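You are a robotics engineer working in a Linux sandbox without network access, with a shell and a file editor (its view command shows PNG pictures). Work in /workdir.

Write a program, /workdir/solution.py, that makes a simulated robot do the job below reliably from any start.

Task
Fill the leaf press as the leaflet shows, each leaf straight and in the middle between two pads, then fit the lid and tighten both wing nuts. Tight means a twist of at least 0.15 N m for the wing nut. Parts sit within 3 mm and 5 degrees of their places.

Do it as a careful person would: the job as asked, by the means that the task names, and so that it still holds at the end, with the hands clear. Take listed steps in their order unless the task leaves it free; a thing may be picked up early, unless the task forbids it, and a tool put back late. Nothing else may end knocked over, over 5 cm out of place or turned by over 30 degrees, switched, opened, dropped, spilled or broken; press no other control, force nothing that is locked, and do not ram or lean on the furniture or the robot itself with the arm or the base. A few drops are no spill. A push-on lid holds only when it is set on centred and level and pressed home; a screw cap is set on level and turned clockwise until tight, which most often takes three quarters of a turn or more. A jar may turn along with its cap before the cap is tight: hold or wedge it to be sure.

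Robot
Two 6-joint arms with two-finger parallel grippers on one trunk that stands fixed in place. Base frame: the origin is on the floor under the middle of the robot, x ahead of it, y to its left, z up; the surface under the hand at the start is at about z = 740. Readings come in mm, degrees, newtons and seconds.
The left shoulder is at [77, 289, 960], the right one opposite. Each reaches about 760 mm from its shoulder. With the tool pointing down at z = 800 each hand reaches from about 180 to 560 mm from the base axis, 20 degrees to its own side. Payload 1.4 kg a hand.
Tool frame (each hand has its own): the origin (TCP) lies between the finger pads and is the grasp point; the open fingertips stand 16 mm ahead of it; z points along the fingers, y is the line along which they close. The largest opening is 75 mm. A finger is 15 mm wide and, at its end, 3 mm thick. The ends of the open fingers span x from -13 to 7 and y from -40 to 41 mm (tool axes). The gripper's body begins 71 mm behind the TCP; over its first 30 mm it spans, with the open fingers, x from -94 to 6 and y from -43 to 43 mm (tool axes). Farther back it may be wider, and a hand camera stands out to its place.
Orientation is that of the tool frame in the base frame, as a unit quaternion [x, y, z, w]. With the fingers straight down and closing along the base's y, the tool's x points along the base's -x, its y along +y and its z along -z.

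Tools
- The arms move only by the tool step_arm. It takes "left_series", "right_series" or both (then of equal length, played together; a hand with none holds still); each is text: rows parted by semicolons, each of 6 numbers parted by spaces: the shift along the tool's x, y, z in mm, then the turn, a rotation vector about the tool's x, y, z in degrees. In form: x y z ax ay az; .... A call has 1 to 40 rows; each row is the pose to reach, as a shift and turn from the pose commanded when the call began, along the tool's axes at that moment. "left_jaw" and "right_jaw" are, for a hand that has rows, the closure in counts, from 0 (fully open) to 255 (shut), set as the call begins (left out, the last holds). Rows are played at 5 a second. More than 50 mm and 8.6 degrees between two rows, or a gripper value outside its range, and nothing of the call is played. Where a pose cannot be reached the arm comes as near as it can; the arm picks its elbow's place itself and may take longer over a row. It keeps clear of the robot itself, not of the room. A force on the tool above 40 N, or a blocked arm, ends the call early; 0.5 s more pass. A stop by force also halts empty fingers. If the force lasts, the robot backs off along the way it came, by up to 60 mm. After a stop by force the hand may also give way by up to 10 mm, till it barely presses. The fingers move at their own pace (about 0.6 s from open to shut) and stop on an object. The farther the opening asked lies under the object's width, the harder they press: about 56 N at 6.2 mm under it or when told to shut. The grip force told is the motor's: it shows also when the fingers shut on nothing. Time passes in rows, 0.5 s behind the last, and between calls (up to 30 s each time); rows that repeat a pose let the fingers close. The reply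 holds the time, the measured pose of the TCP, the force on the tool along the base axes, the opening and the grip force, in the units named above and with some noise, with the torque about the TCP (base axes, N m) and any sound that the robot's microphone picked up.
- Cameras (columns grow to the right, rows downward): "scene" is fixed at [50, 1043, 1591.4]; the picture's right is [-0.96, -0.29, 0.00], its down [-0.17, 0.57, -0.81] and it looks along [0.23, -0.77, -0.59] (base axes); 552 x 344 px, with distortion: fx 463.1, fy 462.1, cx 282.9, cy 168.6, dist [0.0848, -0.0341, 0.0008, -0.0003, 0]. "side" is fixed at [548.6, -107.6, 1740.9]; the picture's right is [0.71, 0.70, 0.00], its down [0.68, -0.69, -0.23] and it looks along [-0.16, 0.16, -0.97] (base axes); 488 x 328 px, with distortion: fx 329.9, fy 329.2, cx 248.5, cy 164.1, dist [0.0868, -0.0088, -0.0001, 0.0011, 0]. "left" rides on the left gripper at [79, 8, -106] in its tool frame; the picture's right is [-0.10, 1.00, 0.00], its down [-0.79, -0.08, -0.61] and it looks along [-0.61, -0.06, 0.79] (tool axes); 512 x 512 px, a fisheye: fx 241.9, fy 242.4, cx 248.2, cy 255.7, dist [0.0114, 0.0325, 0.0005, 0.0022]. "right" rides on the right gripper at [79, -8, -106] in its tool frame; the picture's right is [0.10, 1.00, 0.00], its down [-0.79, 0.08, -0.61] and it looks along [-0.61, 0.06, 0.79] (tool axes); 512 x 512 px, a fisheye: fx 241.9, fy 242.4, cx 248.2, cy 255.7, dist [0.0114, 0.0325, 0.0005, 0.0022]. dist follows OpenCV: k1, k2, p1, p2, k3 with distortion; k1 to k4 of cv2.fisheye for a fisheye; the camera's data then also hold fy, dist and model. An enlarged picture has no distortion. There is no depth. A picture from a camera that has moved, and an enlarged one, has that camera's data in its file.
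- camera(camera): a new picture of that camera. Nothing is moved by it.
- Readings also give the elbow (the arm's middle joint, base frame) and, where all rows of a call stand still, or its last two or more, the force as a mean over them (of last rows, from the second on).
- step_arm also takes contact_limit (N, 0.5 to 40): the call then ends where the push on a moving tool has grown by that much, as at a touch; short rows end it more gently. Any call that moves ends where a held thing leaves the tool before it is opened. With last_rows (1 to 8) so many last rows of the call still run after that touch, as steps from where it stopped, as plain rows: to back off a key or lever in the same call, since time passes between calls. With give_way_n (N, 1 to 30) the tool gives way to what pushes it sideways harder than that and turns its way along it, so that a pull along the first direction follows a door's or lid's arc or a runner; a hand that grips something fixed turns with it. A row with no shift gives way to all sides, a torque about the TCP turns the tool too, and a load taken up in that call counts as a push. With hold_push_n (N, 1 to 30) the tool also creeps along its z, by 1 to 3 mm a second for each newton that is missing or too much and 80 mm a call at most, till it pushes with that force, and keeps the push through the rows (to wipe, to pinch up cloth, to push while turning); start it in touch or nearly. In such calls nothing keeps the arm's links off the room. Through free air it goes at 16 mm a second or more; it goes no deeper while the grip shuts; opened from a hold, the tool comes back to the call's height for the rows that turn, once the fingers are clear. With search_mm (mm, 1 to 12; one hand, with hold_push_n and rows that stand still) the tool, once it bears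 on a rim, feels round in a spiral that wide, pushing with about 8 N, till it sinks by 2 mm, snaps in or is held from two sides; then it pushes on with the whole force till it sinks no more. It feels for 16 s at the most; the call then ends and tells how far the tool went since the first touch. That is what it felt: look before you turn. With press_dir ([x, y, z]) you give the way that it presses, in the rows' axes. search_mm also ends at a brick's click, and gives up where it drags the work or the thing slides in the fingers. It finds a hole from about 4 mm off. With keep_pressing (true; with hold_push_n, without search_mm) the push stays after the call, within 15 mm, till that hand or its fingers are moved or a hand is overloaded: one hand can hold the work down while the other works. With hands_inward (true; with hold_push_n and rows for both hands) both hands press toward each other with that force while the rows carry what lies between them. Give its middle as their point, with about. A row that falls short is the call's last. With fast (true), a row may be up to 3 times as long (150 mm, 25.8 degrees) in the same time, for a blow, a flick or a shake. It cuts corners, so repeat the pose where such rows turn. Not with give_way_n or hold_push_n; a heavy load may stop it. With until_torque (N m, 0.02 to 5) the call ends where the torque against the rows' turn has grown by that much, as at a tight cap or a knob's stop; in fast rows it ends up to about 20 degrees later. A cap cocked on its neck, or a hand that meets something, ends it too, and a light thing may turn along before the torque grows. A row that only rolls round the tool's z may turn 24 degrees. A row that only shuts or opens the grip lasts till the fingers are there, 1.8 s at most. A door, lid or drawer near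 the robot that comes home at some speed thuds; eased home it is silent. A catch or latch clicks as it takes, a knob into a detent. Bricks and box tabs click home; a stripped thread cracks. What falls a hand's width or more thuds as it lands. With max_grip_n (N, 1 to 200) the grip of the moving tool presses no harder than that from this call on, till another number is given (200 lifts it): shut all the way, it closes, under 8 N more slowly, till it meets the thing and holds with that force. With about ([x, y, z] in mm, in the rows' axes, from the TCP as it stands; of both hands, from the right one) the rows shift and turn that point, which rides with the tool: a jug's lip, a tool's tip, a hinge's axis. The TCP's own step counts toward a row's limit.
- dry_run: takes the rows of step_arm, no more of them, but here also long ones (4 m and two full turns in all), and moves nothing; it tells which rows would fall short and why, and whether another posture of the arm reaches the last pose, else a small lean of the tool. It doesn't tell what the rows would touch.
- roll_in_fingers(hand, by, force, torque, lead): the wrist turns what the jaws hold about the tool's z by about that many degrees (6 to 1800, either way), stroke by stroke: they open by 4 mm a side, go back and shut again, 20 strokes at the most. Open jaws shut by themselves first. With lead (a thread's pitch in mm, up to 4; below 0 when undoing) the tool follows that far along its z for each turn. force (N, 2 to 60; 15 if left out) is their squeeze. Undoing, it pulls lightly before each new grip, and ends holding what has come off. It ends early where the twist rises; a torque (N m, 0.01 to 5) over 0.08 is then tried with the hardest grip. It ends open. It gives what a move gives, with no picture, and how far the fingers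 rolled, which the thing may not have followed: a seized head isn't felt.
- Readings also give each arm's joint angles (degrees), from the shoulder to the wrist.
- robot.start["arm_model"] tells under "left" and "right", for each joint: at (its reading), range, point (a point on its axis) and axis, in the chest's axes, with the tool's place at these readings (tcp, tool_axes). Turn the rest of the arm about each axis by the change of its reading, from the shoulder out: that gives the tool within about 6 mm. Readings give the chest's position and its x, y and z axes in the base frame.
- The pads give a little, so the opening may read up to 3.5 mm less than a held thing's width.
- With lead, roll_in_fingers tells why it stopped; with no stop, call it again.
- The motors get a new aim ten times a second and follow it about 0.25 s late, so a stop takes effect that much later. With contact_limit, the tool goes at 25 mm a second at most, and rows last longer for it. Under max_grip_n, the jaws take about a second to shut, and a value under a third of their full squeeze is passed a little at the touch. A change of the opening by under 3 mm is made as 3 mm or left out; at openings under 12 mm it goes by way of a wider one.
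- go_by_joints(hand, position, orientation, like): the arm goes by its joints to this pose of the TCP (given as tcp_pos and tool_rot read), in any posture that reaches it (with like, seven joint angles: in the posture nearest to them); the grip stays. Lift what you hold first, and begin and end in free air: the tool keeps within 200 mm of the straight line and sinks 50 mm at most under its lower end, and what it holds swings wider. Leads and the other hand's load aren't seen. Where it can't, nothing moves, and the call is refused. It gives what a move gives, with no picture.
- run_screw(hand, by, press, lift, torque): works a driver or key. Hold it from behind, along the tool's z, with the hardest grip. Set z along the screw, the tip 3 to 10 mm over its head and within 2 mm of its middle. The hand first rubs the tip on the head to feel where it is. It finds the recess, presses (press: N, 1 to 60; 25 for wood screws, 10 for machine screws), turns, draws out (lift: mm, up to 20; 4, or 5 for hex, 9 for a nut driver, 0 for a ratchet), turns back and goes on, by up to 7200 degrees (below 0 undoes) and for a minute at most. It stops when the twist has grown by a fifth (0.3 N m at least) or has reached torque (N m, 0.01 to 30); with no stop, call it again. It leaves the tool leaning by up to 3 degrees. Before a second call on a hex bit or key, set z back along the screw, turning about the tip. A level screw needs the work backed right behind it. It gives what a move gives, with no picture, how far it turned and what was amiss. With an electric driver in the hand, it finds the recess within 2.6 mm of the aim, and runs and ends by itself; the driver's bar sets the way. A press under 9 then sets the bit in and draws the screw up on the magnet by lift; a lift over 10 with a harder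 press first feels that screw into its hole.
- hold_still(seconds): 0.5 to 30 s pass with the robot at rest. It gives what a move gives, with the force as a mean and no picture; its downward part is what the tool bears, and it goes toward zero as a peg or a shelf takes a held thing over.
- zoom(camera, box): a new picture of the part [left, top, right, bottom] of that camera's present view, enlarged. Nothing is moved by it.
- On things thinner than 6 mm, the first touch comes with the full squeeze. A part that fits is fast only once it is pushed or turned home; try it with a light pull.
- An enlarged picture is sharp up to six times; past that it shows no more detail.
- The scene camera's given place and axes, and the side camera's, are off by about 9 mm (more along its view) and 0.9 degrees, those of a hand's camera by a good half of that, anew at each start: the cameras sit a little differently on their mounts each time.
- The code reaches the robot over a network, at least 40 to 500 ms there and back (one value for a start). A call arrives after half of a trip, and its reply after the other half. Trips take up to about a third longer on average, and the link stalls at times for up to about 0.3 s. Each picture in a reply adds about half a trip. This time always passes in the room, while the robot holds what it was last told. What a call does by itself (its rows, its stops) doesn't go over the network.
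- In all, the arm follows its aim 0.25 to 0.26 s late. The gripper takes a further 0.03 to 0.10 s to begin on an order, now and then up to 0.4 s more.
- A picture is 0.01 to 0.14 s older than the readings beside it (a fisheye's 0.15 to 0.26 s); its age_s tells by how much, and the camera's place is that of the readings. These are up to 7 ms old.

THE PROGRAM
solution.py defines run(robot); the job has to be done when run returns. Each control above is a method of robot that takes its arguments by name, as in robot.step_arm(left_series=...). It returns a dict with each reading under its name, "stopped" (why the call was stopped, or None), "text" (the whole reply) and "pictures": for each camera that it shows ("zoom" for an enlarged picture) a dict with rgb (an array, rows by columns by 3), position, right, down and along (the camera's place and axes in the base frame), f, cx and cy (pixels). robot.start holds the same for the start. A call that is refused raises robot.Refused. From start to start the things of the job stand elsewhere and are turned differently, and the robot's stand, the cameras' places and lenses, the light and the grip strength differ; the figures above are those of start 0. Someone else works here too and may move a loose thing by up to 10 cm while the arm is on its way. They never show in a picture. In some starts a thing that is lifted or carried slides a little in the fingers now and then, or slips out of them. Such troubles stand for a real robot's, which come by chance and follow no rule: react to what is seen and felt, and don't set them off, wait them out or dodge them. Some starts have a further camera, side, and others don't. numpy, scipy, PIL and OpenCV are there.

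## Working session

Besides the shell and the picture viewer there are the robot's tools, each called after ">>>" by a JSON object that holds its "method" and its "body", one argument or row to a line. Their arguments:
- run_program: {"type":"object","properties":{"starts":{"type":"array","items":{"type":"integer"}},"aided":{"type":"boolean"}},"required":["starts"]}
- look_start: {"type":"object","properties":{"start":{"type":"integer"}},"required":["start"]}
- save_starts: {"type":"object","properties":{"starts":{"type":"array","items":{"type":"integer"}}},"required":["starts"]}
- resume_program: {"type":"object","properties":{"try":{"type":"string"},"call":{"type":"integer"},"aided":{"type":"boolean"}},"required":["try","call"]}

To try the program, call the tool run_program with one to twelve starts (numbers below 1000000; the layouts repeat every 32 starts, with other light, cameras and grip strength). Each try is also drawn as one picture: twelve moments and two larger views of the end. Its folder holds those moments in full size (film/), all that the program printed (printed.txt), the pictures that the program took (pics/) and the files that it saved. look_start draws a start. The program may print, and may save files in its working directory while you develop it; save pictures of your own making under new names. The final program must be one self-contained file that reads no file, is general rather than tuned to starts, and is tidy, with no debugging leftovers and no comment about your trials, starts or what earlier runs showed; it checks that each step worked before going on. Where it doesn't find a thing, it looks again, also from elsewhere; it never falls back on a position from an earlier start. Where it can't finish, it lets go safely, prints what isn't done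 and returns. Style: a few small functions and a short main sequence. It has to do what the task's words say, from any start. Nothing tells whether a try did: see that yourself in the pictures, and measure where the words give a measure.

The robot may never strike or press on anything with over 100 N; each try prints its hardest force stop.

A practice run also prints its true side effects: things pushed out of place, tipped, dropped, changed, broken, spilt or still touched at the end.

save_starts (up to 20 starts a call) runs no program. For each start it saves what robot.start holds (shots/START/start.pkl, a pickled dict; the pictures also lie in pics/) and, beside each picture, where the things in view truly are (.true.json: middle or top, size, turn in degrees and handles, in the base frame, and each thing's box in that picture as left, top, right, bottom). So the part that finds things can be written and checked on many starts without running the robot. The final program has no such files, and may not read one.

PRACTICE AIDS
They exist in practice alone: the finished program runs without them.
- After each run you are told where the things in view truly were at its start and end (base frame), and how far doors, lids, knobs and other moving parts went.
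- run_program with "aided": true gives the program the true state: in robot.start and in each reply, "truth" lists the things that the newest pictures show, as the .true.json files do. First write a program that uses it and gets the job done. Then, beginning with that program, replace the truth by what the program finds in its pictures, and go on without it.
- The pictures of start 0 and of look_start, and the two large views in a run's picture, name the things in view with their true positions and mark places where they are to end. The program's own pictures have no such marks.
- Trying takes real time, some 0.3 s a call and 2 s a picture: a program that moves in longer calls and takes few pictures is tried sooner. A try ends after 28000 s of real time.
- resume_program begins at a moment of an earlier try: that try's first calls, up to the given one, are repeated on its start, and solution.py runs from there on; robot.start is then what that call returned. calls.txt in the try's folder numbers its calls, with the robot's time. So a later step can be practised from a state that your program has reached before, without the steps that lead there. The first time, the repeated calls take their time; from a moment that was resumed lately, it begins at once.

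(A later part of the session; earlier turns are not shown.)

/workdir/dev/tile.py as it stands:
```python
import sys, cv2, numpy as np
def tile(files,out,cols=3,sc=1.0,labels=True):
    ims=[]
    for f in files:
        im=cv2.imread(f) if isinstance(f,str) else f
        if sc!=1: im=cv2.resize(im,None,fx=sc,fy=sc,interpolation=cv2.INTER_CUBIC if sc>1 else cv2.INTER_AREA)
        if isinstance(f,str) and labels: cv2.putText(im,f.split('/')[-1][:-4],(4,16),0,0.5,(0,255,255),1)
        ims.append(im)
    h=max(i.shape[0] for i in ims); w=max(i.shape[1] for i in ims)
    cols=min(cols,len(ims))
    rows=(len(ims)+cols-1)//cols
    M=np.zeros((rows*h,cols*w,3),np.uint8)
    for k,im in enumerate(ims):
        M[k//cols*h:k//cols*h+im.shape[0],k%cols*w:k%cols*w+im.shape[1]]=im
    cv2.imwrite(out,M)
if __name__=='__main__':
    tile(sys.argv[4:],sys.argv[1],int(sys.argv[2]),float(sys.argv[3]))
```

```bash
cd /workdir && cat dev/aid.py dev/aid2.py dev/exp7.py
```

```text
import pickle
np.set_printoptions(suppress=True,linewidth=170,precision=2)
def true_parts(truth):
    out={'pad':[],'nut':[]}
    for t in truth:
        c=t['centre']; n=t['name']
        if n=='press base': out['base']=level(c[0],c[1],740,t['yaw'])
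        if n=='press lid': out['lid']=level(c[0],c[1],c[2]-6,t['yaw'])
        if n=='blotting pad': out['pad'].append(level(c[0],c[1],752,t['yaw']))
        for k in('red','yellow','green'):
            if n.startswith(k): out[k]=level(c[0],c[1],752,t['yaw'])
        if n=='wing nut': out['nut'].append((c,t['yaw'],t.get('tilt',0)))
    out['pad'].sort(key=lambda T:T[0,3])
    return out
def find_fingers(arm):
    shape=Shape('finger',loops=[finger_outline(arm.width,s) for s in(-1,1)])
    view=arm.look_closely(carry(arm.pose,shape.points),margin=14)
    view=View(view.lens,arm.mount)
    best=max((fit(view,shape,shift(x,y,z),[8,8,8,.3,.3,.3]) for x in(-6,0,6) for y in(-8,0,8) for z in (0,)),key=lambda f:f.score)
    print('fingers',arm.side,to_six(best.pose),best.score)
    arm.mount=inv(best.pose)@arm.mount
def multi(v,sh,g,sp,wide=8):
    return max((fit(v,sh,g@level(x,y,0,w),sp,reach=8) for x in(-wide,0,wide) for y in(-wide,0,wide) for w in(-4,4)),key=lambda f:f.score)
class Part:
    def __init__(s,name,shape,pose): s.name,s.shape,s.pose,s.mark=name,shape,pose,None
def sight(cal,arm,part,margin=14,spread=(20,20,10,4,4,8)):
    G=part.pose if part.mark is None else cal.marks[part.mark]
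    v=arm.look_closely(carry(G,part.shape.points),margin)
    f=fit(v,part.shape,G,spread,reach=8)
    if f.score<.9: f=max(f,multi(v,part.shape,G,spread,12),key=lambda f:f.score)
    print('  sight',part.name,'%.2f'%f.score,to_six(inv(G)@f.pose))
    if f.score<.8: return None
    if part.mark is None: part.mark=cal.new_mark(level(*f.pose[:2,3],G[2,3],yaw_of(f.pose)))
    part.pose=cal.add(arm,part.mark,f); return part.pose
def calibrate(cal,arm,base):
    arm.travel(hand_at(330,arm.sign*120,900,-arm.sign*20)); find_fingers(arm)
    c=base.pose[:3,3]; b=arm.bearing(c); far=arm.distance(c)>470
    for k,(yaw,tilt,lean,back) in enumerate([(0,15,0,30),(-80,5,0,20),(80,5,0,20),(-40,20,12,40),(40,20,-12,40),(0,35,0,40)]):
        for pull in range(0,200,20):
            H=shift(c[0],c[1],850)@turn(z=b)@shift(-pull)@pointing(yaw,tilt,lean)@shift(back*0)
            if arm.solve(H) is not None: break
        arm.travel(H); sight(cal,arm,base,margin=25 if k<2 else 14)
def show_truth(robot,names):
    t=robot.camera(camera='scene')['truth']
    for x in t:
        if any(n in x['name'] for n in names): print('   T',x['name'],x['centre'],x.get('yaw'),x.get('tilt'),{k:v for k,v in x.items() if k not in('name','centre','yaw','tilt','size','box')})
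def best_hand(arm,poses):
    c=[(q,T) for T in poses for q in [arm.solve(T)] if q is not None]
    return min(c,key=lambda k:abs(k[0][5]))[1]
def in_hand(arm,shape,guess):
    arm.holding=[]
    v=arm.look_closely(carry(arm.pose@guess,shape.points),8); f=fit(v,shape,arm.pose@guess,[8,3,5,3,8,3],reach=6)
    H=inv(arm.pose)@f.pose; print('  in hand %.2f'%f.score,to_six(inv(guess)@H),arm.width); return H
def setup(robot):
    P=true_parts(robot.start['truth']); L,R=Arm(robot,'left'),Arm(robot,'right'); cal=Calibration([L,R])
    parts={'base':Part('base',BASE_SHAPE,P['base']@shift(z=2)),'lid':Part('lid',LID_SHAPE,P['lid'])}
    for i,p in enumerate(P['pad']): parts['pad%d'%i]=Part('pad',PAD_SHAPE,p)
    for k in BLADES: parts[k]=Part(k,LEAF_SHAPES[k],P[k])
    return P,L,R,cal,parts
def sight_nut(arm,robot,which):
    t=[x for x in robot.camera(camera=arm.side)['truth'] if x['name']=='wing nut' and (x.get('tilt',0)>45)==which]
    print('  truth',[(x['centre'],x['yaw'],x.get('tilt')) for x in t])
    return t[0]
def nut_fit(arm,c,lying):
    v=arm.look_closely(np.array(c)+box(20,20,-8,8),22)
    m=colour_mask('brass',v.rgb).astype(np.uint8)&(1-v.blind); n,lab,st,ce=cv2.connectedComponentsWithStats(cv2.morphologyEx(m,cv2.MORPH_OPEN,disc(1)))
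    k=1+np.argmax(st[1:,4]); u=ce[k]; ray=v.camera[:3,:3]@np.r_[(u-[v.lens['cx'],v.lens['cy']])/v.lens['f'],1]
    p=v.camera[:3,3]+ray*((TABLE+(6 if lying else 10)-v.camera[2,3])/ray[2])
    R0=turn(x=NUT_ON_SIDE) if lying else np.eye(4); pts=carry(R0,NUT_SHAPE.points); R0=shift(*-carry(R0,[0,0,10])[:2],-pts[:,2].min())@R0
    sh=nut_shape(R0)
    f=max((fit(v,sh,level(p[0],p[1],TABLE,y),[6,6,1,.5,.5,20],reach=4) for y in range(0,360 if lying else 180,20)),key=lambda f:f.score)
    print('  nut %.2f'%f.score,f.pose[:3,3],yaw_of(f.pose)); return f.pose@R0
def run(robot):
    P,L,R,cal,parts=setup(robot); base=parts['base']
    R.travel(hand_at(300,-400,930)); calibrate(cal,L,base)
    H=best_hand(L,[base.pose@shift(z=85)@pointing(y) for y in(0,180)]); G=inv(base.pose)@H; G[2,3]=16+1.5
    L.travel(H); sight(cal,L,base); L.settle(base.pose@shift(z=25)@G); L.settle(base.pose@G); L.grip(0,force=30,rows=9)
    goal=level(300,90,743,-50); L.slide(goal@G,step=6); L.grip(75); L.slide(shift(z=80)@L.pose); base.pose=goal@shift(z=-1); base.mark=None; sight(cal,L,base)
    show_truth(robot,['base','nut'])
    L.travel(hand_at(400,127,830,0)); t=sight_nut(L,robot,False); c=t['centre']
    L.travel(hand_at(c[0]+10,c[1],800,0)); t=sight_nut(L,robot,False); c=t['centre']
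    N=nut_fit(L,c,False)
    H=best_hand(L,[N@shift(z=55)@pointing(y) for y in(0,180)]); G=inv(N)@H; G[2,3]=16+1.5
    L.travel(H,width=35); N2=nut_fit(L,N[:3,3]+[0,0,10],False); N=min((N2,N2@turn(z=180)),key=lambda T:abs(wrap(yaw_of(T)-yaw_of(N))))
    L.settle(N@shift(z=22)@G); L.settle(N@G,within=.6); g=inv(L.pose)@N
    L.grip(0,force=40,rows=9); L.slide(shift(z=70)@L.pose); g=in_hand(L,NUT_SHAPE,g); show_truth(robot,['nut'])
    L.holding=[carry(g,box(20,8,0,20))]
    B=base.pose@shift(66,0,BOLT_TOP); yaw=L.bearing(B[:3,3])+85
    def nutpose(z,yaw): return shift(*B[:3,3])@shift(z=z)@pointing(yaw)@turn(x=180)@turn(z=wrap(yaw_of(g@turn(x=180)),180)*0)
    ref=inv(g)@inv(shift(*inv(g)[:3,3])) 
    def hand(z,yaw,back=0):
        Rh=pointing(yaw); n=Rh@g; fix=turn(*np.degrees(np.cross(n[:3,2],UP))); Rh=fix@Rh; n=Rh@g
        return shift(*(B[:3,3]+[0,0,z]-n[:3,3]))@Rh@shift(-back)
    L.travel(hand(14,yaw,25)); sight(cal,L,base); B=base.pose@shift(66,0,BOLT_TOP); g=in_hand(L,NUT_SHAPE,g)
    L.settle(hand(8,yaw),within=.6); L.settle(hand(2,yaw),within=.35,tries=12); print('settled',to_six(inv(hand(2,yaw))@L.pose))
    L.look_closely(carry(B,box(15,15,-15,20)),8)
    def state(tag):
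        print(tag,'nut rel bolt',(L.pose@g)[:3,3]-B[:3,3],L.force,L.moment,L.width,[l for l in L.reply['text'].split('\n') if 'sound' in l or 'stopp' in l or 'heard' in l]); show_truth(robot,['nut','base'])
    for z in (0,-2,-4):
        L.slide(hand(z,yaw),step=1); state('down %d'%z)
    L.look_closely(carry(B,box(15,15,-15,20)),8)
    for stroke in range(4):
        z=((L.pose@g)[2,3]-B[2,3])
        q=L.aim; ps=[]; dz=(L.true_pose(q,L.slack)@g)[2,3]-B[2,3] if stroke==0 else z
        for a in np.linspace(0,180,27)[1:]: q=L.solve(hand(dz-a/360,yaw-a),q,room=.3); ps.append(q)
        print(L.play(ps+ps[-1:])); state('turned')
        L.look_closely(carry(B,box(15,15,-15,20)),8)
        L.grip(50); state('open'); z=((L.pose@g)[2,3]-B[2,3])
        q=L.aim; ps=[]
        for a in np.linspace(180,0,27)[1:]: q=L.solve(hand(z+1,yaw-a),q,room=.3); ps.append(q)
        L.play(ps); L.look_closely(carry(B,box(15,15,-15,20)),8); L.settle(hand(z,yaw),within=.7); L.grip(0,force=40,rows=9); state('regrip')
    L.grip(50); L.slide(shift(z=60)@L.pose); L.look()
```

>>> {"method": "run_program", "body": {
  "starts": [0],
  "aided": true
}}

```text
start 0: the program ran to its end; ended at 244 s after 147 calls; force stops 0; side effects: none; picture: runs/010_start0/film.png
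truly, at the start (base frame, mm): press base middle [344.0, 53.0, 769.0], turned -7.0 degrees; blotting pad middle [379.0, 247.0, 754.0], turned -76.0 degrees; red oak leaf middle [353.0, -104.0, 753.0], turned -108.0 degrees; blotting pad middle [461.0, 268.0, 754.0], turned -76.0 degrees; yellow beech leaf middle [433.0, -130.0, 753.0], turned -108.0 degrees; blotting pad middle [544.0, 289.0, 754.0], turned -76.0 degrees; green salal leaf middle [272.0, -77.0, 753.0], turned -108.0 degrees; blotting pad middle [626.0, 310.0, 754.0], turned -76.0 degrees; press lid middle [514.0, -156.0, 758.0], turned -108.0 degrees; wing nut middle [418.0, 127.0, 750.0], turned -93.0 degrees; wing nut middle [477.0, 35.0, 746.0], turned -25.0 degrees; leaf rest middle [393.0, -117.0, 746.0], turned -108.0 degrees; pad rest middle [502.0, 279.0, 746.0], turned -76.0 degrees; leaf press leaflet middle [741.0, -59.0, 873.0], turned -99.0 degrees
truly, at the end (base frame, mm): press base middle [346.0, 107.0, 769.0], turned -81.0 degrees; blotting pad middle [379.0, 247.0, 754.0], turned -76.0 degrees; red oak leaf middle [353.0, -104.0, 753.0], turned -108.0 degrees; blotting pad middle [461.0, 268.0, 754.0], turned -76.0 degrees; yellow beech leaf middle [433.0, -130.0, 753.0], turned -108.0 degrees; blotting pad middle [544.0, 289.0, 754.0], turned -76.0 degrees; green salal leaf middle [272.0, -77.0, 753.0], turned -108.0 degrees; blotting pad middle [626.0, 310.0, 754.0], turned -76.0 degrees; press lid middle [514.0, -156.0, 758.0], turned -108.0 degrees; wing nut middle [356.0, 42.0, 804.0], turned 49.0 degrees; wing nut middle [477.0, 35.0, 746.0], turned -25.0 degrees; leaf rest middle [393.0, -117.0, 746.0], turned -108.0 degrees; pad rest middle [502.0, 279.0, 746.0],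 turned -76.0 degrees; blue t-shirt middle [498.0, -569.0, 742.0], its own corners (two of the hem, then the upper outer ends) [[246.0, -436.0, 742.0], [292.0, -766.0, 742.0], [647.0, -803.0, 743.0], [577.0, -303.0, 743.0]], the middle of its top edge [699.0, -541.0, 742.0], 100% lying open; leaf press leaflet middle [741.0, -59.0, 873.0], turned -99.0 degrees
 [735.0, 757.0]}
open nut rel bolt [ 3.49  1.92 -3.07] [0.  0.2 0.5] [0.02 0.   0.  ] 50.0 []
   T press base [329.0, 105.0, 769.0] -65.0 0 {'foot_top_z': [740.0, 798.0]}
   T wing nut [357.0, 46.0, 805.0] 47.0 0 {'foot_top_z': [795.0, 815.0]}
   T wing nut [477.0, 35.0, 746.0] -25.0 116 {'foot_top_z': [735.0, 757.0]}
regrip nut rel bolt [ 0.05  0.95 -3.42] [ 0.8 -0.1  0. ] [ 0.    0.02 -0.01] 14.0 []
   T press base [329.0, 106.0, 769.0] -65.0 0 {'foot_top_z': [740.0, 798.0]}
   T wing nut [357.0, 46.0, 805.0] 47.0 0 {'foot_top_z': [795.0, 815.0]}
   T wing nut [477.0, 35.0, 746.0] -25.0 116 {'foot_top_z': [735.0, 757.0]}
None
turned nut rel bolt [ 3.59  1.16 -2.39] [ 0.6 -0.3  0.7] [ 0.02 -0.03 -0.01] 14.0 []
   T press base [334.0, 106.0, 769.0] -70.0 0 {'foot_top_z': [740.0, 798.0]}
   T wing nut [356.0, 44.0, 805.0] -133.0 0 {'foot_top_z': [795.0, 815.0]}
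   T wing nut [477.0, 35.0, 746.0] -25.0 116 {'foot_top_z': [735.0, 757.0]}
open nut rel bolt [ 3.49  1.26 -2.39] [-0.4 -0.3  0.3] [0.02 0.   0.02] 50.0 []
   T press base [334.0, 106.0, 769.0] -70.0 0 {'foot_top_z': [740.0, 798.0]}
   T wing nut [356.0, 44.0, 805.0] -133.0 0 {'foot_top_z': [795.0, 815.0]}
   T wing nut [477.0, 35.0, 746.0] -25.0 116 {'foot_top_z': [735.0, 757.0]}
regrip nut rel bolt [-0.26 -0.18 -2.34] [-0.3  0.1  0.7] [-0.02 -0.02 -0.03] 14.0 []
   T press base [334.0, 106.0, 769.0] -70.0 0 {'foot_top_z': [740.0, 798.0]}
   T wing nut [356.0, 44.0, 805.0] -133.0 0 {'foot_top_z': [795.0, 815.0]}
   T wing nut [477.0, 35.0, 746.0] -25.0 116 {'foot_top_z': [735.0, 757.0]}
None
turned nut rel bolt [ 3.05 -2.39 -1.05] [ 1.4 -0.7  2.3] [0.   0.09 0.03] 14.0 []
   T press base [346.0, 106.0, 769.0] -81.0 0 {'foot_top_z': [740.0, 799.0]}
   T wing nut [356.0, 41.0, 804.0] 49.0 0 {'foot_top_z': [794.0, 815.0]}
   T wing nut [477.0, 35.0, 746.0] -25.0 116 {'foot_top_z': [735.0, 757.0]}
open nut rel bolt [ 2.96 -2.88 -1.15] [ 0.5 -0.5  0.3] [0.01 0.01 0.01] 50.0 []
   T press base [346.0, 106.0, 769.0] -81.0 0 {'foot_top_z': [740.0, 798.0]}
   T wing nut [357.0, 41.0, 804.0] 49.0 0 {'foot_top_z': [794.0, 814.0]}
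   T wing nut [477.0, 35.0, 746.0] -25.0 116 {'foot_top_z': [735.0, 757.0]}
regrip nut rel bolt [ 1.52 -0.78 -0.91] [-0.8  0.1  0.5] [-0.02 -0.01  0.02] 13.6 []
   T press base [346.0, 107.0, 769.0] -81.0 0 {'foot_top_z': [740.0, 799.0]}
   T wing nut [356.0, 42.0, 804.0] 49.0 0 {'foot_top_z': [794.0, 815.0]}
   T wing nut [477.0, 35.0, 746.0] -25.0 116 {'foot_top_z': [735.0, 757.0]}
```

```bash
cd /workdir && cat runs/010_start0/printed.txt | cut -c1-220; ls runs/010_start0/pics | tail -30
```

```text
fingers left [-5.11  6.36  2.58  0.02 -0.05 -0.09] 0.9642857142857143
  sight base 0.82 [  0.45 -11.27   5.37  -1.89  -0.64   3.66]
  sight base 0.83 [-0.61  3.85  0.69 -0.82 -1.33  0.41]
  sight base 0.95 [-0.06  1.28 -2.09  1.05 -0.37  0.48]
  sight base 0.81 [ 0.68 -0.35 -0.18 -0.21  0.33  0.03]
  sight base 0.87 [-0.39  0.01  0.08  0.39  0.18  0.52]
  sight base 0.89 [-0.21  0.83 -0.16 -0.1  -0.07  0.31]
  sight base 0.91 [-0.55 -0.44  0.32 -0.23  0.58 -0.19]
  sight base 0.90 [-3.09  5.5   1.05  0.25  1.34  1.54]
   T press base [310.0, 92.0, 769.0] -48.0 0 {'foot_top_z': [740.0, 798.0]}
   T wing nut [418.0, 127.0, 750.0] -93.0 0 {'foot_top_z': [740.0, 760.0]}
   T wing nut [477.0, 35.0, 746.0] -25.0 116 {'foot_top_z': [735.0, 757.0]}
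  truth [([418.0, 127.0, 750.0], -93.0, 0)]
  truth [([418.0, 127.0, 750.0], -93.0, 0)]
  nut 0.98 [412.63 129.07 735.66] 86.19533929639353
  nut 0.99 [411.12 128.21 738.33] 86.59267084952499
  in hand 1.00 [-1.18 -0.22  0.44 -0.93 -0.4  -0.04] 14.0
   T wing nut [416.0, 127.0, 813.0] -93.0 1 {'foot_top_z': [803.0, 824.0]}
   T wing nut [477.0, 35.0, 746.0] -25.0 116 {'foot_top_z': [735.0, 757.0]}
  sight base 0.92 [ 1.06  0.45 -1.51  0.24 -1.03 -0.45]
  in hand 1.00 [-0.05  0.06 -0.06  0.11  0.17 -0.01] 14.0
settled [0.9  0.13 0.03 0.03 0.02 0.01]
down 0 nut rel bolt [ 0.42 -1.09  1.91] [-0.2  0.9 -0.3] [-0.02  0.01 -0.02] 14.0 []
   T press base [310.0, 92.0, 769.0] -48.0 0 {'foot_top_z': [740.0, 798.0]}
   T wing nut [355.0, 42.0, 811.0] 43.0 1 {'foot_top_z': [801.0, 821.0]}
   T wing nut [477.0, 35.0, 746.0] -25.0 116 {'foot_top_z': [735.0, 757.0]}
down -2 nut rel bolt [ 1.79 -2.27 -0.69] [ 0.   0.4 -0.3] [-0.01  0.   -0.01] 14.0 []
   T press base [310.0, 92.0, 769.0] -48.0 0 {'foot_top_z': [740.0, 798.0]}
   T wing nut [356.0, 40.0, 809.0] 43.0 1 {'foot_top_z': [798.0, 819.0]}
   T wing nut [477.0, 35.0, 746.0] -25.0 116 {'foot_top_z': [735.0, 757.0]}
down -4 nut rel bolt [ 1.44 -2.16 -1.06] [-0.8 -0.3  0.7] [ 0.03 -0.06 -0.04] 14.0 []
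   T press base [310.0, 92.0, 769.0] -48.0 0 {'foot_top_z': [740.0, 798.0]}
   T wing nut [356.0, 41.0, 808.0] 43.0 1 {'foot_top_z': [798.0, 819.0]}
   T wing nut [477.0, 35.0, 746.0] -25.0 116 {'foot_top_z': [735.0, 757.0]}
None
turned nut rel bolt [-0.73  4.91 -2.09] [ 0.  -0.5  3.4] [ 0.02 -0.09  0.02] 14.0 []
   T press base [323.0, 108.0, 770.0] -63.0 1 {'foot_top_z': [740.0, 800.0]}
   T wing nut [354.0, 49.0, 806.0] -135.0 1 {'foot_top_z': [796.0, 816.0]}
   T wing nut [477.0, 35.0, 746.0] -25.0 116 {'foot_top_z': [735.0, 757.0]}
open nut rel bolt [ 1.38  2.28 -2.16] [0.2 0.2 0.5] [ 0.03 -0.01  0.01] 50.0 []
   T press base [324.0, 108.0, 769.0] -63.0 0 {'foot_top_z': [740.0, 798.0]}
   T wing nut [354.0, 50.0, 806.0] -135.0 0 {'foot_top_z': [796.0, 816.0]}
   T wing nut [477.0, 35.0, 746.0] -25.0 116 {'foot_top_z': [735.0, 757.0]}
regrip nut rel bolt [-0.94  1.59 -3.71] [-1.2  1.2 -0.2] [-0.06  0.01 -0.02] 14.0 []
   T press base [325.0, 105.0, 769.0] -62.0 0 {'foot_top_z': [740.0, 798.0]}
   T wing nut [356.0, 47.0, 806.0] -135.0 0 {'foot_top_z': [796.0, 816.0]}
   T wing nut [477.0, 35.0, 746.0] -25.0 116 {'foot_top_z': [735.0, 757.0]}
None
turned nut rel bolt [ 4.48  2.68 -2.48] [1.  0.  4.4] [0.01 0.06 0.04] 14.0 []
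   T press base [329.0, 105.0, 769.0] -65.0 0 {'foot_top_z': [740.0, 798.0]}
   T wing nut [357.0, 46.0, 805.0] 47.0 0 {'foot_top_z': [795.0, 815.0]}
   T wing nut [477.0, 35.0, 746.0] -25.0 116 {'foot_top_z': [735.0, 757.0]}
open nut rel bolt [ 3.49  1.92 -3.07] [0.  0.2 0.5] [0.02 0.   0.  ] 50.0 []
   T press base [329.0, 105.0, 769.0] -65.0 0 {'foot_top_z': [740.0, 798.0]}
   T wing nut [357.0, 46.0, 805.0] 47.0 0 {'foot_top_z': [795.0, 815.0]}
   T wing nut [477.0, 35.0, 746.0] -25.0 116 {'foot_top_z': [735.0, 757.0]}
regrip nut rel bolt [ 0.05  0.95 -3.42] [ 0.8 -0.1  0. ] [ 0.    0.02 -0.01] 14.0 []
   T press base [329.0, 106.0, 769.0] -65.0 0 {'foot_top_z': [740.0, 798.0]}
   T wing nut [357.0, 46.0, 805.0] 47.0 0 {'foot_top_z': [795.0, 815.0]}
   T wing nut [477.0, 35.0, 746.0] -25.0 116 {'foot_top_z': [735.0, 757.0]}
None
turned nut rel bolt [ 3.59  1.16 -2.39] [ 0.6 -0.3  0.7] [ 0.02 -0.03 -0.01] 14.0 []
   T press base [334.0, 106.0, 769.0] -70.0 0 {'foot_top_z': [740.0, 798.0]}
   T wing nut [356.0, 44.0, 805.0] -133.0 0 {'foot_top_z': [795.0, 815.0]}
   T wing nut [477.0, 35.0, 746.0] -25.0 116 {'foot_top_z': [735.0, 757.0]}
open nut rel bolt [ 3.49  1.26 -2.39] [-0.4 -0.3  0.3] [0.02 0.   0.02] 50.0 []
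   T press base [334.0, 106.0, 769.0] -70.0 0 {'foot_top_z': [740.0, 798.0]}
   T wing nut [356.0, 44.0, 805.0] -133.0 0 {'foot_top_z': [795.0, 815.0]}
   T wing nut [477.0, 35.0, 746.0] -25.0 116 {'foot_top_z': [735.0, 757.0]}
regrip nut rel bolt [-0.26 -0.18 -2.34] [-0.3  0.1  0.7] [-0.02 -0.02 -0.03] 14.0 []
   T press base [334.0, 106.0, 769.0] -70.0 0 {'foot_top_z': [740.0, 798.0]}
   T wing nut [356.0, 44.0, 805.0] -133.0 0 {'foot_top_z': [795.0, 815.0]}
   T wing nut [477.0, 35.0, 746.0] -25.0 116 {'foot_top_z': [735.0, 757.0]}
None
turned nut rel bolt [ 3.05 -2.39 -1.05] [ 1.4 -0.7  2.3] [0.   0.09 0.03] 14.0 []
   T press base [346.0, 106.0, 769.0] -81.0 0 {'foot_top_z': [740.0, 799.0]}
   T wing nut [356.0, 41.0, 804.0] 49.0 0 {'foot_top_z': [794.0, 815.0]}
   T wing nut [477.0, 35.0, 746.0] -25.0 116 {'foot_top_z': [735.0, 757.0]}
open nut rel bolt [ 2.96 -2.88 -1.15] [ 0.5 -0.5  0.3] [0.01 0.01 0.01] 50.0 []
   T press base [346.0, 106.0, 769.0] -81.0 0 {'foot_top_z': [740.0, 798.0]}
   T wing nut [357.0, 41.0, 804.0] 49.0 0 {'foot_top_z': [794.0, 814.0]}
   T wing nut [477.0, 35.0, 746.0] -25.0 116 {'foot_top_z': [735.0, 757.0]}
regrip nut rel bolt [ 1.52 -0.78 -0.91] [-0.8  0.1  0.5] [-0.02 -0.01  0.02] 13.6 []
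   T press base [346.0, 107.0, 769.0] -81.0 0 {'foot_top_z': [740.0, 799.0]}
   T wing nut [356.0, 42.0, 804.0] 49.0 0 {'foot_top_z': [794.0, 815.0]}
   T wing nut [477.0, 35.0, 746.0] -25.0 116 {'foot_top_z': [735.0, 757.0]}
126_zoom.json
126_zoom.png
128_scene.json
128_scene.png
130_zoom.json
130_zoom.png
142_scene.json
142_scene.png
144_scene.json
144_scene.png
145_zoom.json
145_zoom.png
147_scene.json
147_scene.png
149_zoom.json
149_zoom.png
158_scene.json
158_scene.png
160_scene.json
160_scene.png
161_zoom.json
161_zoom.png
163_scene.json
163_scene.png
165_zoom.json
165_zoom.png
168_scene.json
168_scene.png
171_left.json
171_left.png
```

View /workdir/runs/010_start0/film.png

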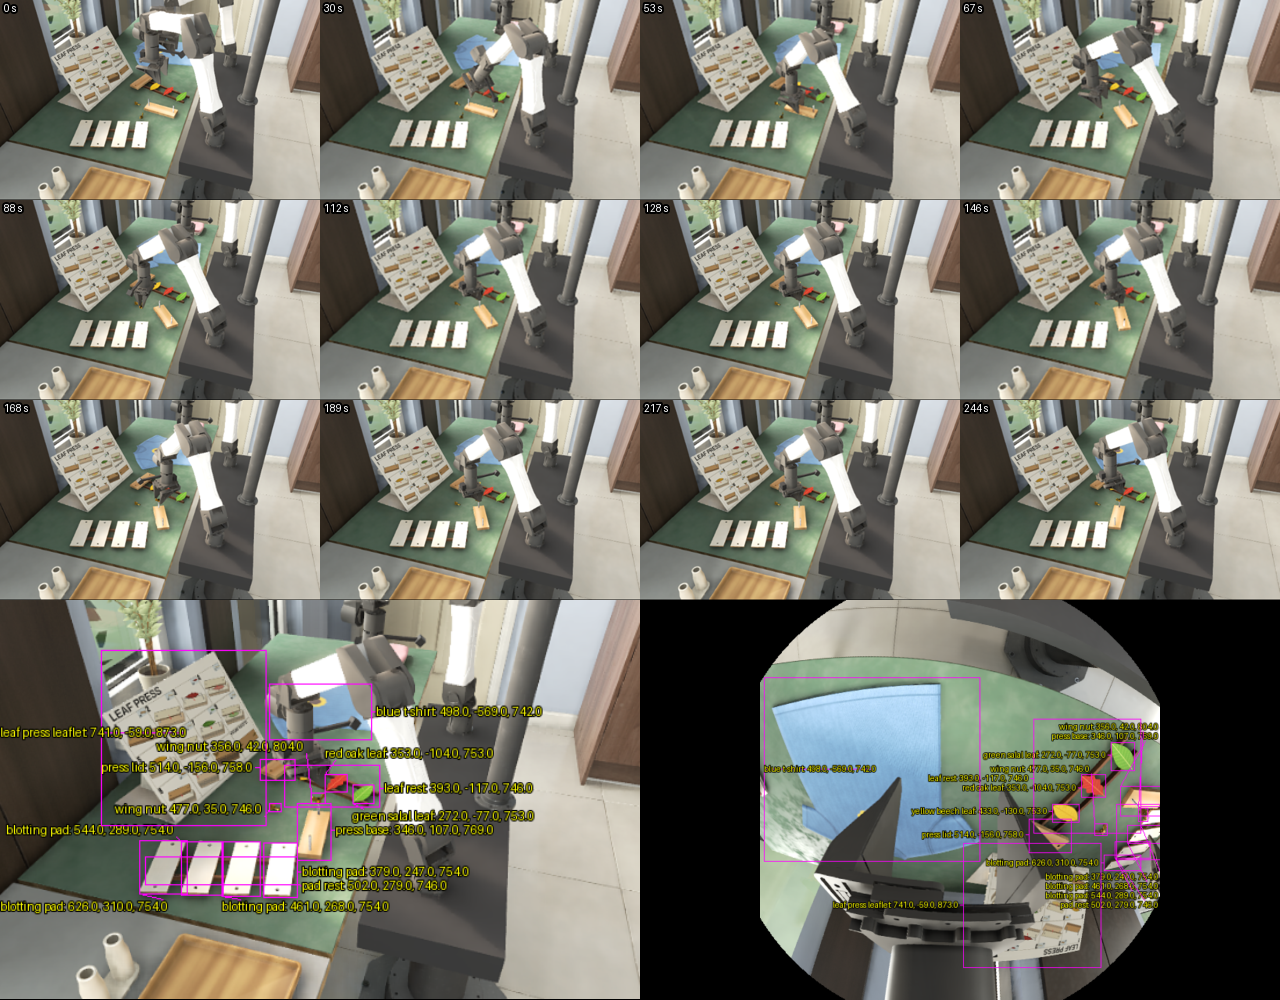

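```bash
cd /workdir && ls runs/010_start0/pics/*zoom.png | tail -16; python3 dev/tile.py view/t.png 4 0.7 $(ls runs/010_start0/pics/*zoom.png | tail -16); cat runs/010_start0/calls.txt | tail -70 | cut -c1-200
```

```text
runs/010_start0/pics/043_zoom.png
runs/010_start0/pics/052_zoom.png
runs/010_start0/pics/056_zoom.png
runs/010_start0/pics/065_zoom.png
runs/010_start0/pics/070_zoom.png
runs/010_start0/pics/071_zoom.png
runs/010_start0/pics/096_zoom.png
runs/010_start0/pics/103_zoom.png
runs/010_start0/pics/107_zoom.png
runs/010_start0/pics/111_zoom.png
runs/010_start0/pics/126_zoom.png
runs/010_start0/pics/130_zoom.png
runs/010_start0/pics/145_zoom.png
runs/010_start0/pics/149_zoom.png
runs/010_start0/pics/161_zoom.png
runs/010_start0/pics/165_zoom.png
78 120.6 s zoom
79 122.3 s step_arm
80 122.6 s camera
81 124.8 s step_arm
82 125.1 s camera
83 127.3 s step_arm
84 127.6 s camera
85 128.0 s zoom
86 134.4 s step_arm
87 134.7 s camera
88 135.2 s zoom
89 137.8 s step_arm
90 138.1 s camera
91 144.3 s step_arm
92 144.6 s zoom
93 146.0 s step_arm
94 147.2 s step_arm
95 148.4 s step_arm
96 149.6 s step_arm
97 150.8 s step_arm
98 152.0 s step_arm
99 153.3 s step_arm
100 154.5 s step_arm
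101 158.1 s step_arm
102 158.4 s camera
103 164.8 s step_arm
104 165.1 s camera
105 165.5 s zoom
106 168.1 s step_arm
107 168.4 s camera
108 174.6 s step_arm
109 174.9 s zoom
110 176.3 s step_arm
111 177.5 s step_arm
112 178.7 s step_arm
113 179.9 s step_arm
114 181.2 s step_arm
115 182.4 s step_arm
116 183.6 s step_arm
117 184.8 s step_arm
118 188.4 s step_arm
119 188.7 s camera
120 195.1 s step_arm
121 195.4 s camera
122 195.8 s zoom
123 198.4 s step_arm
124 198.7 s camera
125 204.9 s step_arm
126 205.2 s zoom
127 206.6 s step_arm
128 207.8 s step_arm
129 209.0 s step_arm
130 210.3 s step_arm
131 211.5 s step_arm
132 212.7 s step_arm
133 216.3 s step_arm
134 216.6 s camera
135 223.0 s step_arm
136 223.3 s camera
137 223.8 s zoom
138 226.4 s step_arm
139 226.7 s camera
140 232.9 s step_arm
141 233.2 s zoom
142 234.6 s step_arm
143 238.3 s step_arm
144 238.7 s camera
145 241.2 s step_arm
146 243.4 s step_arm
147 243.7 s camera
```

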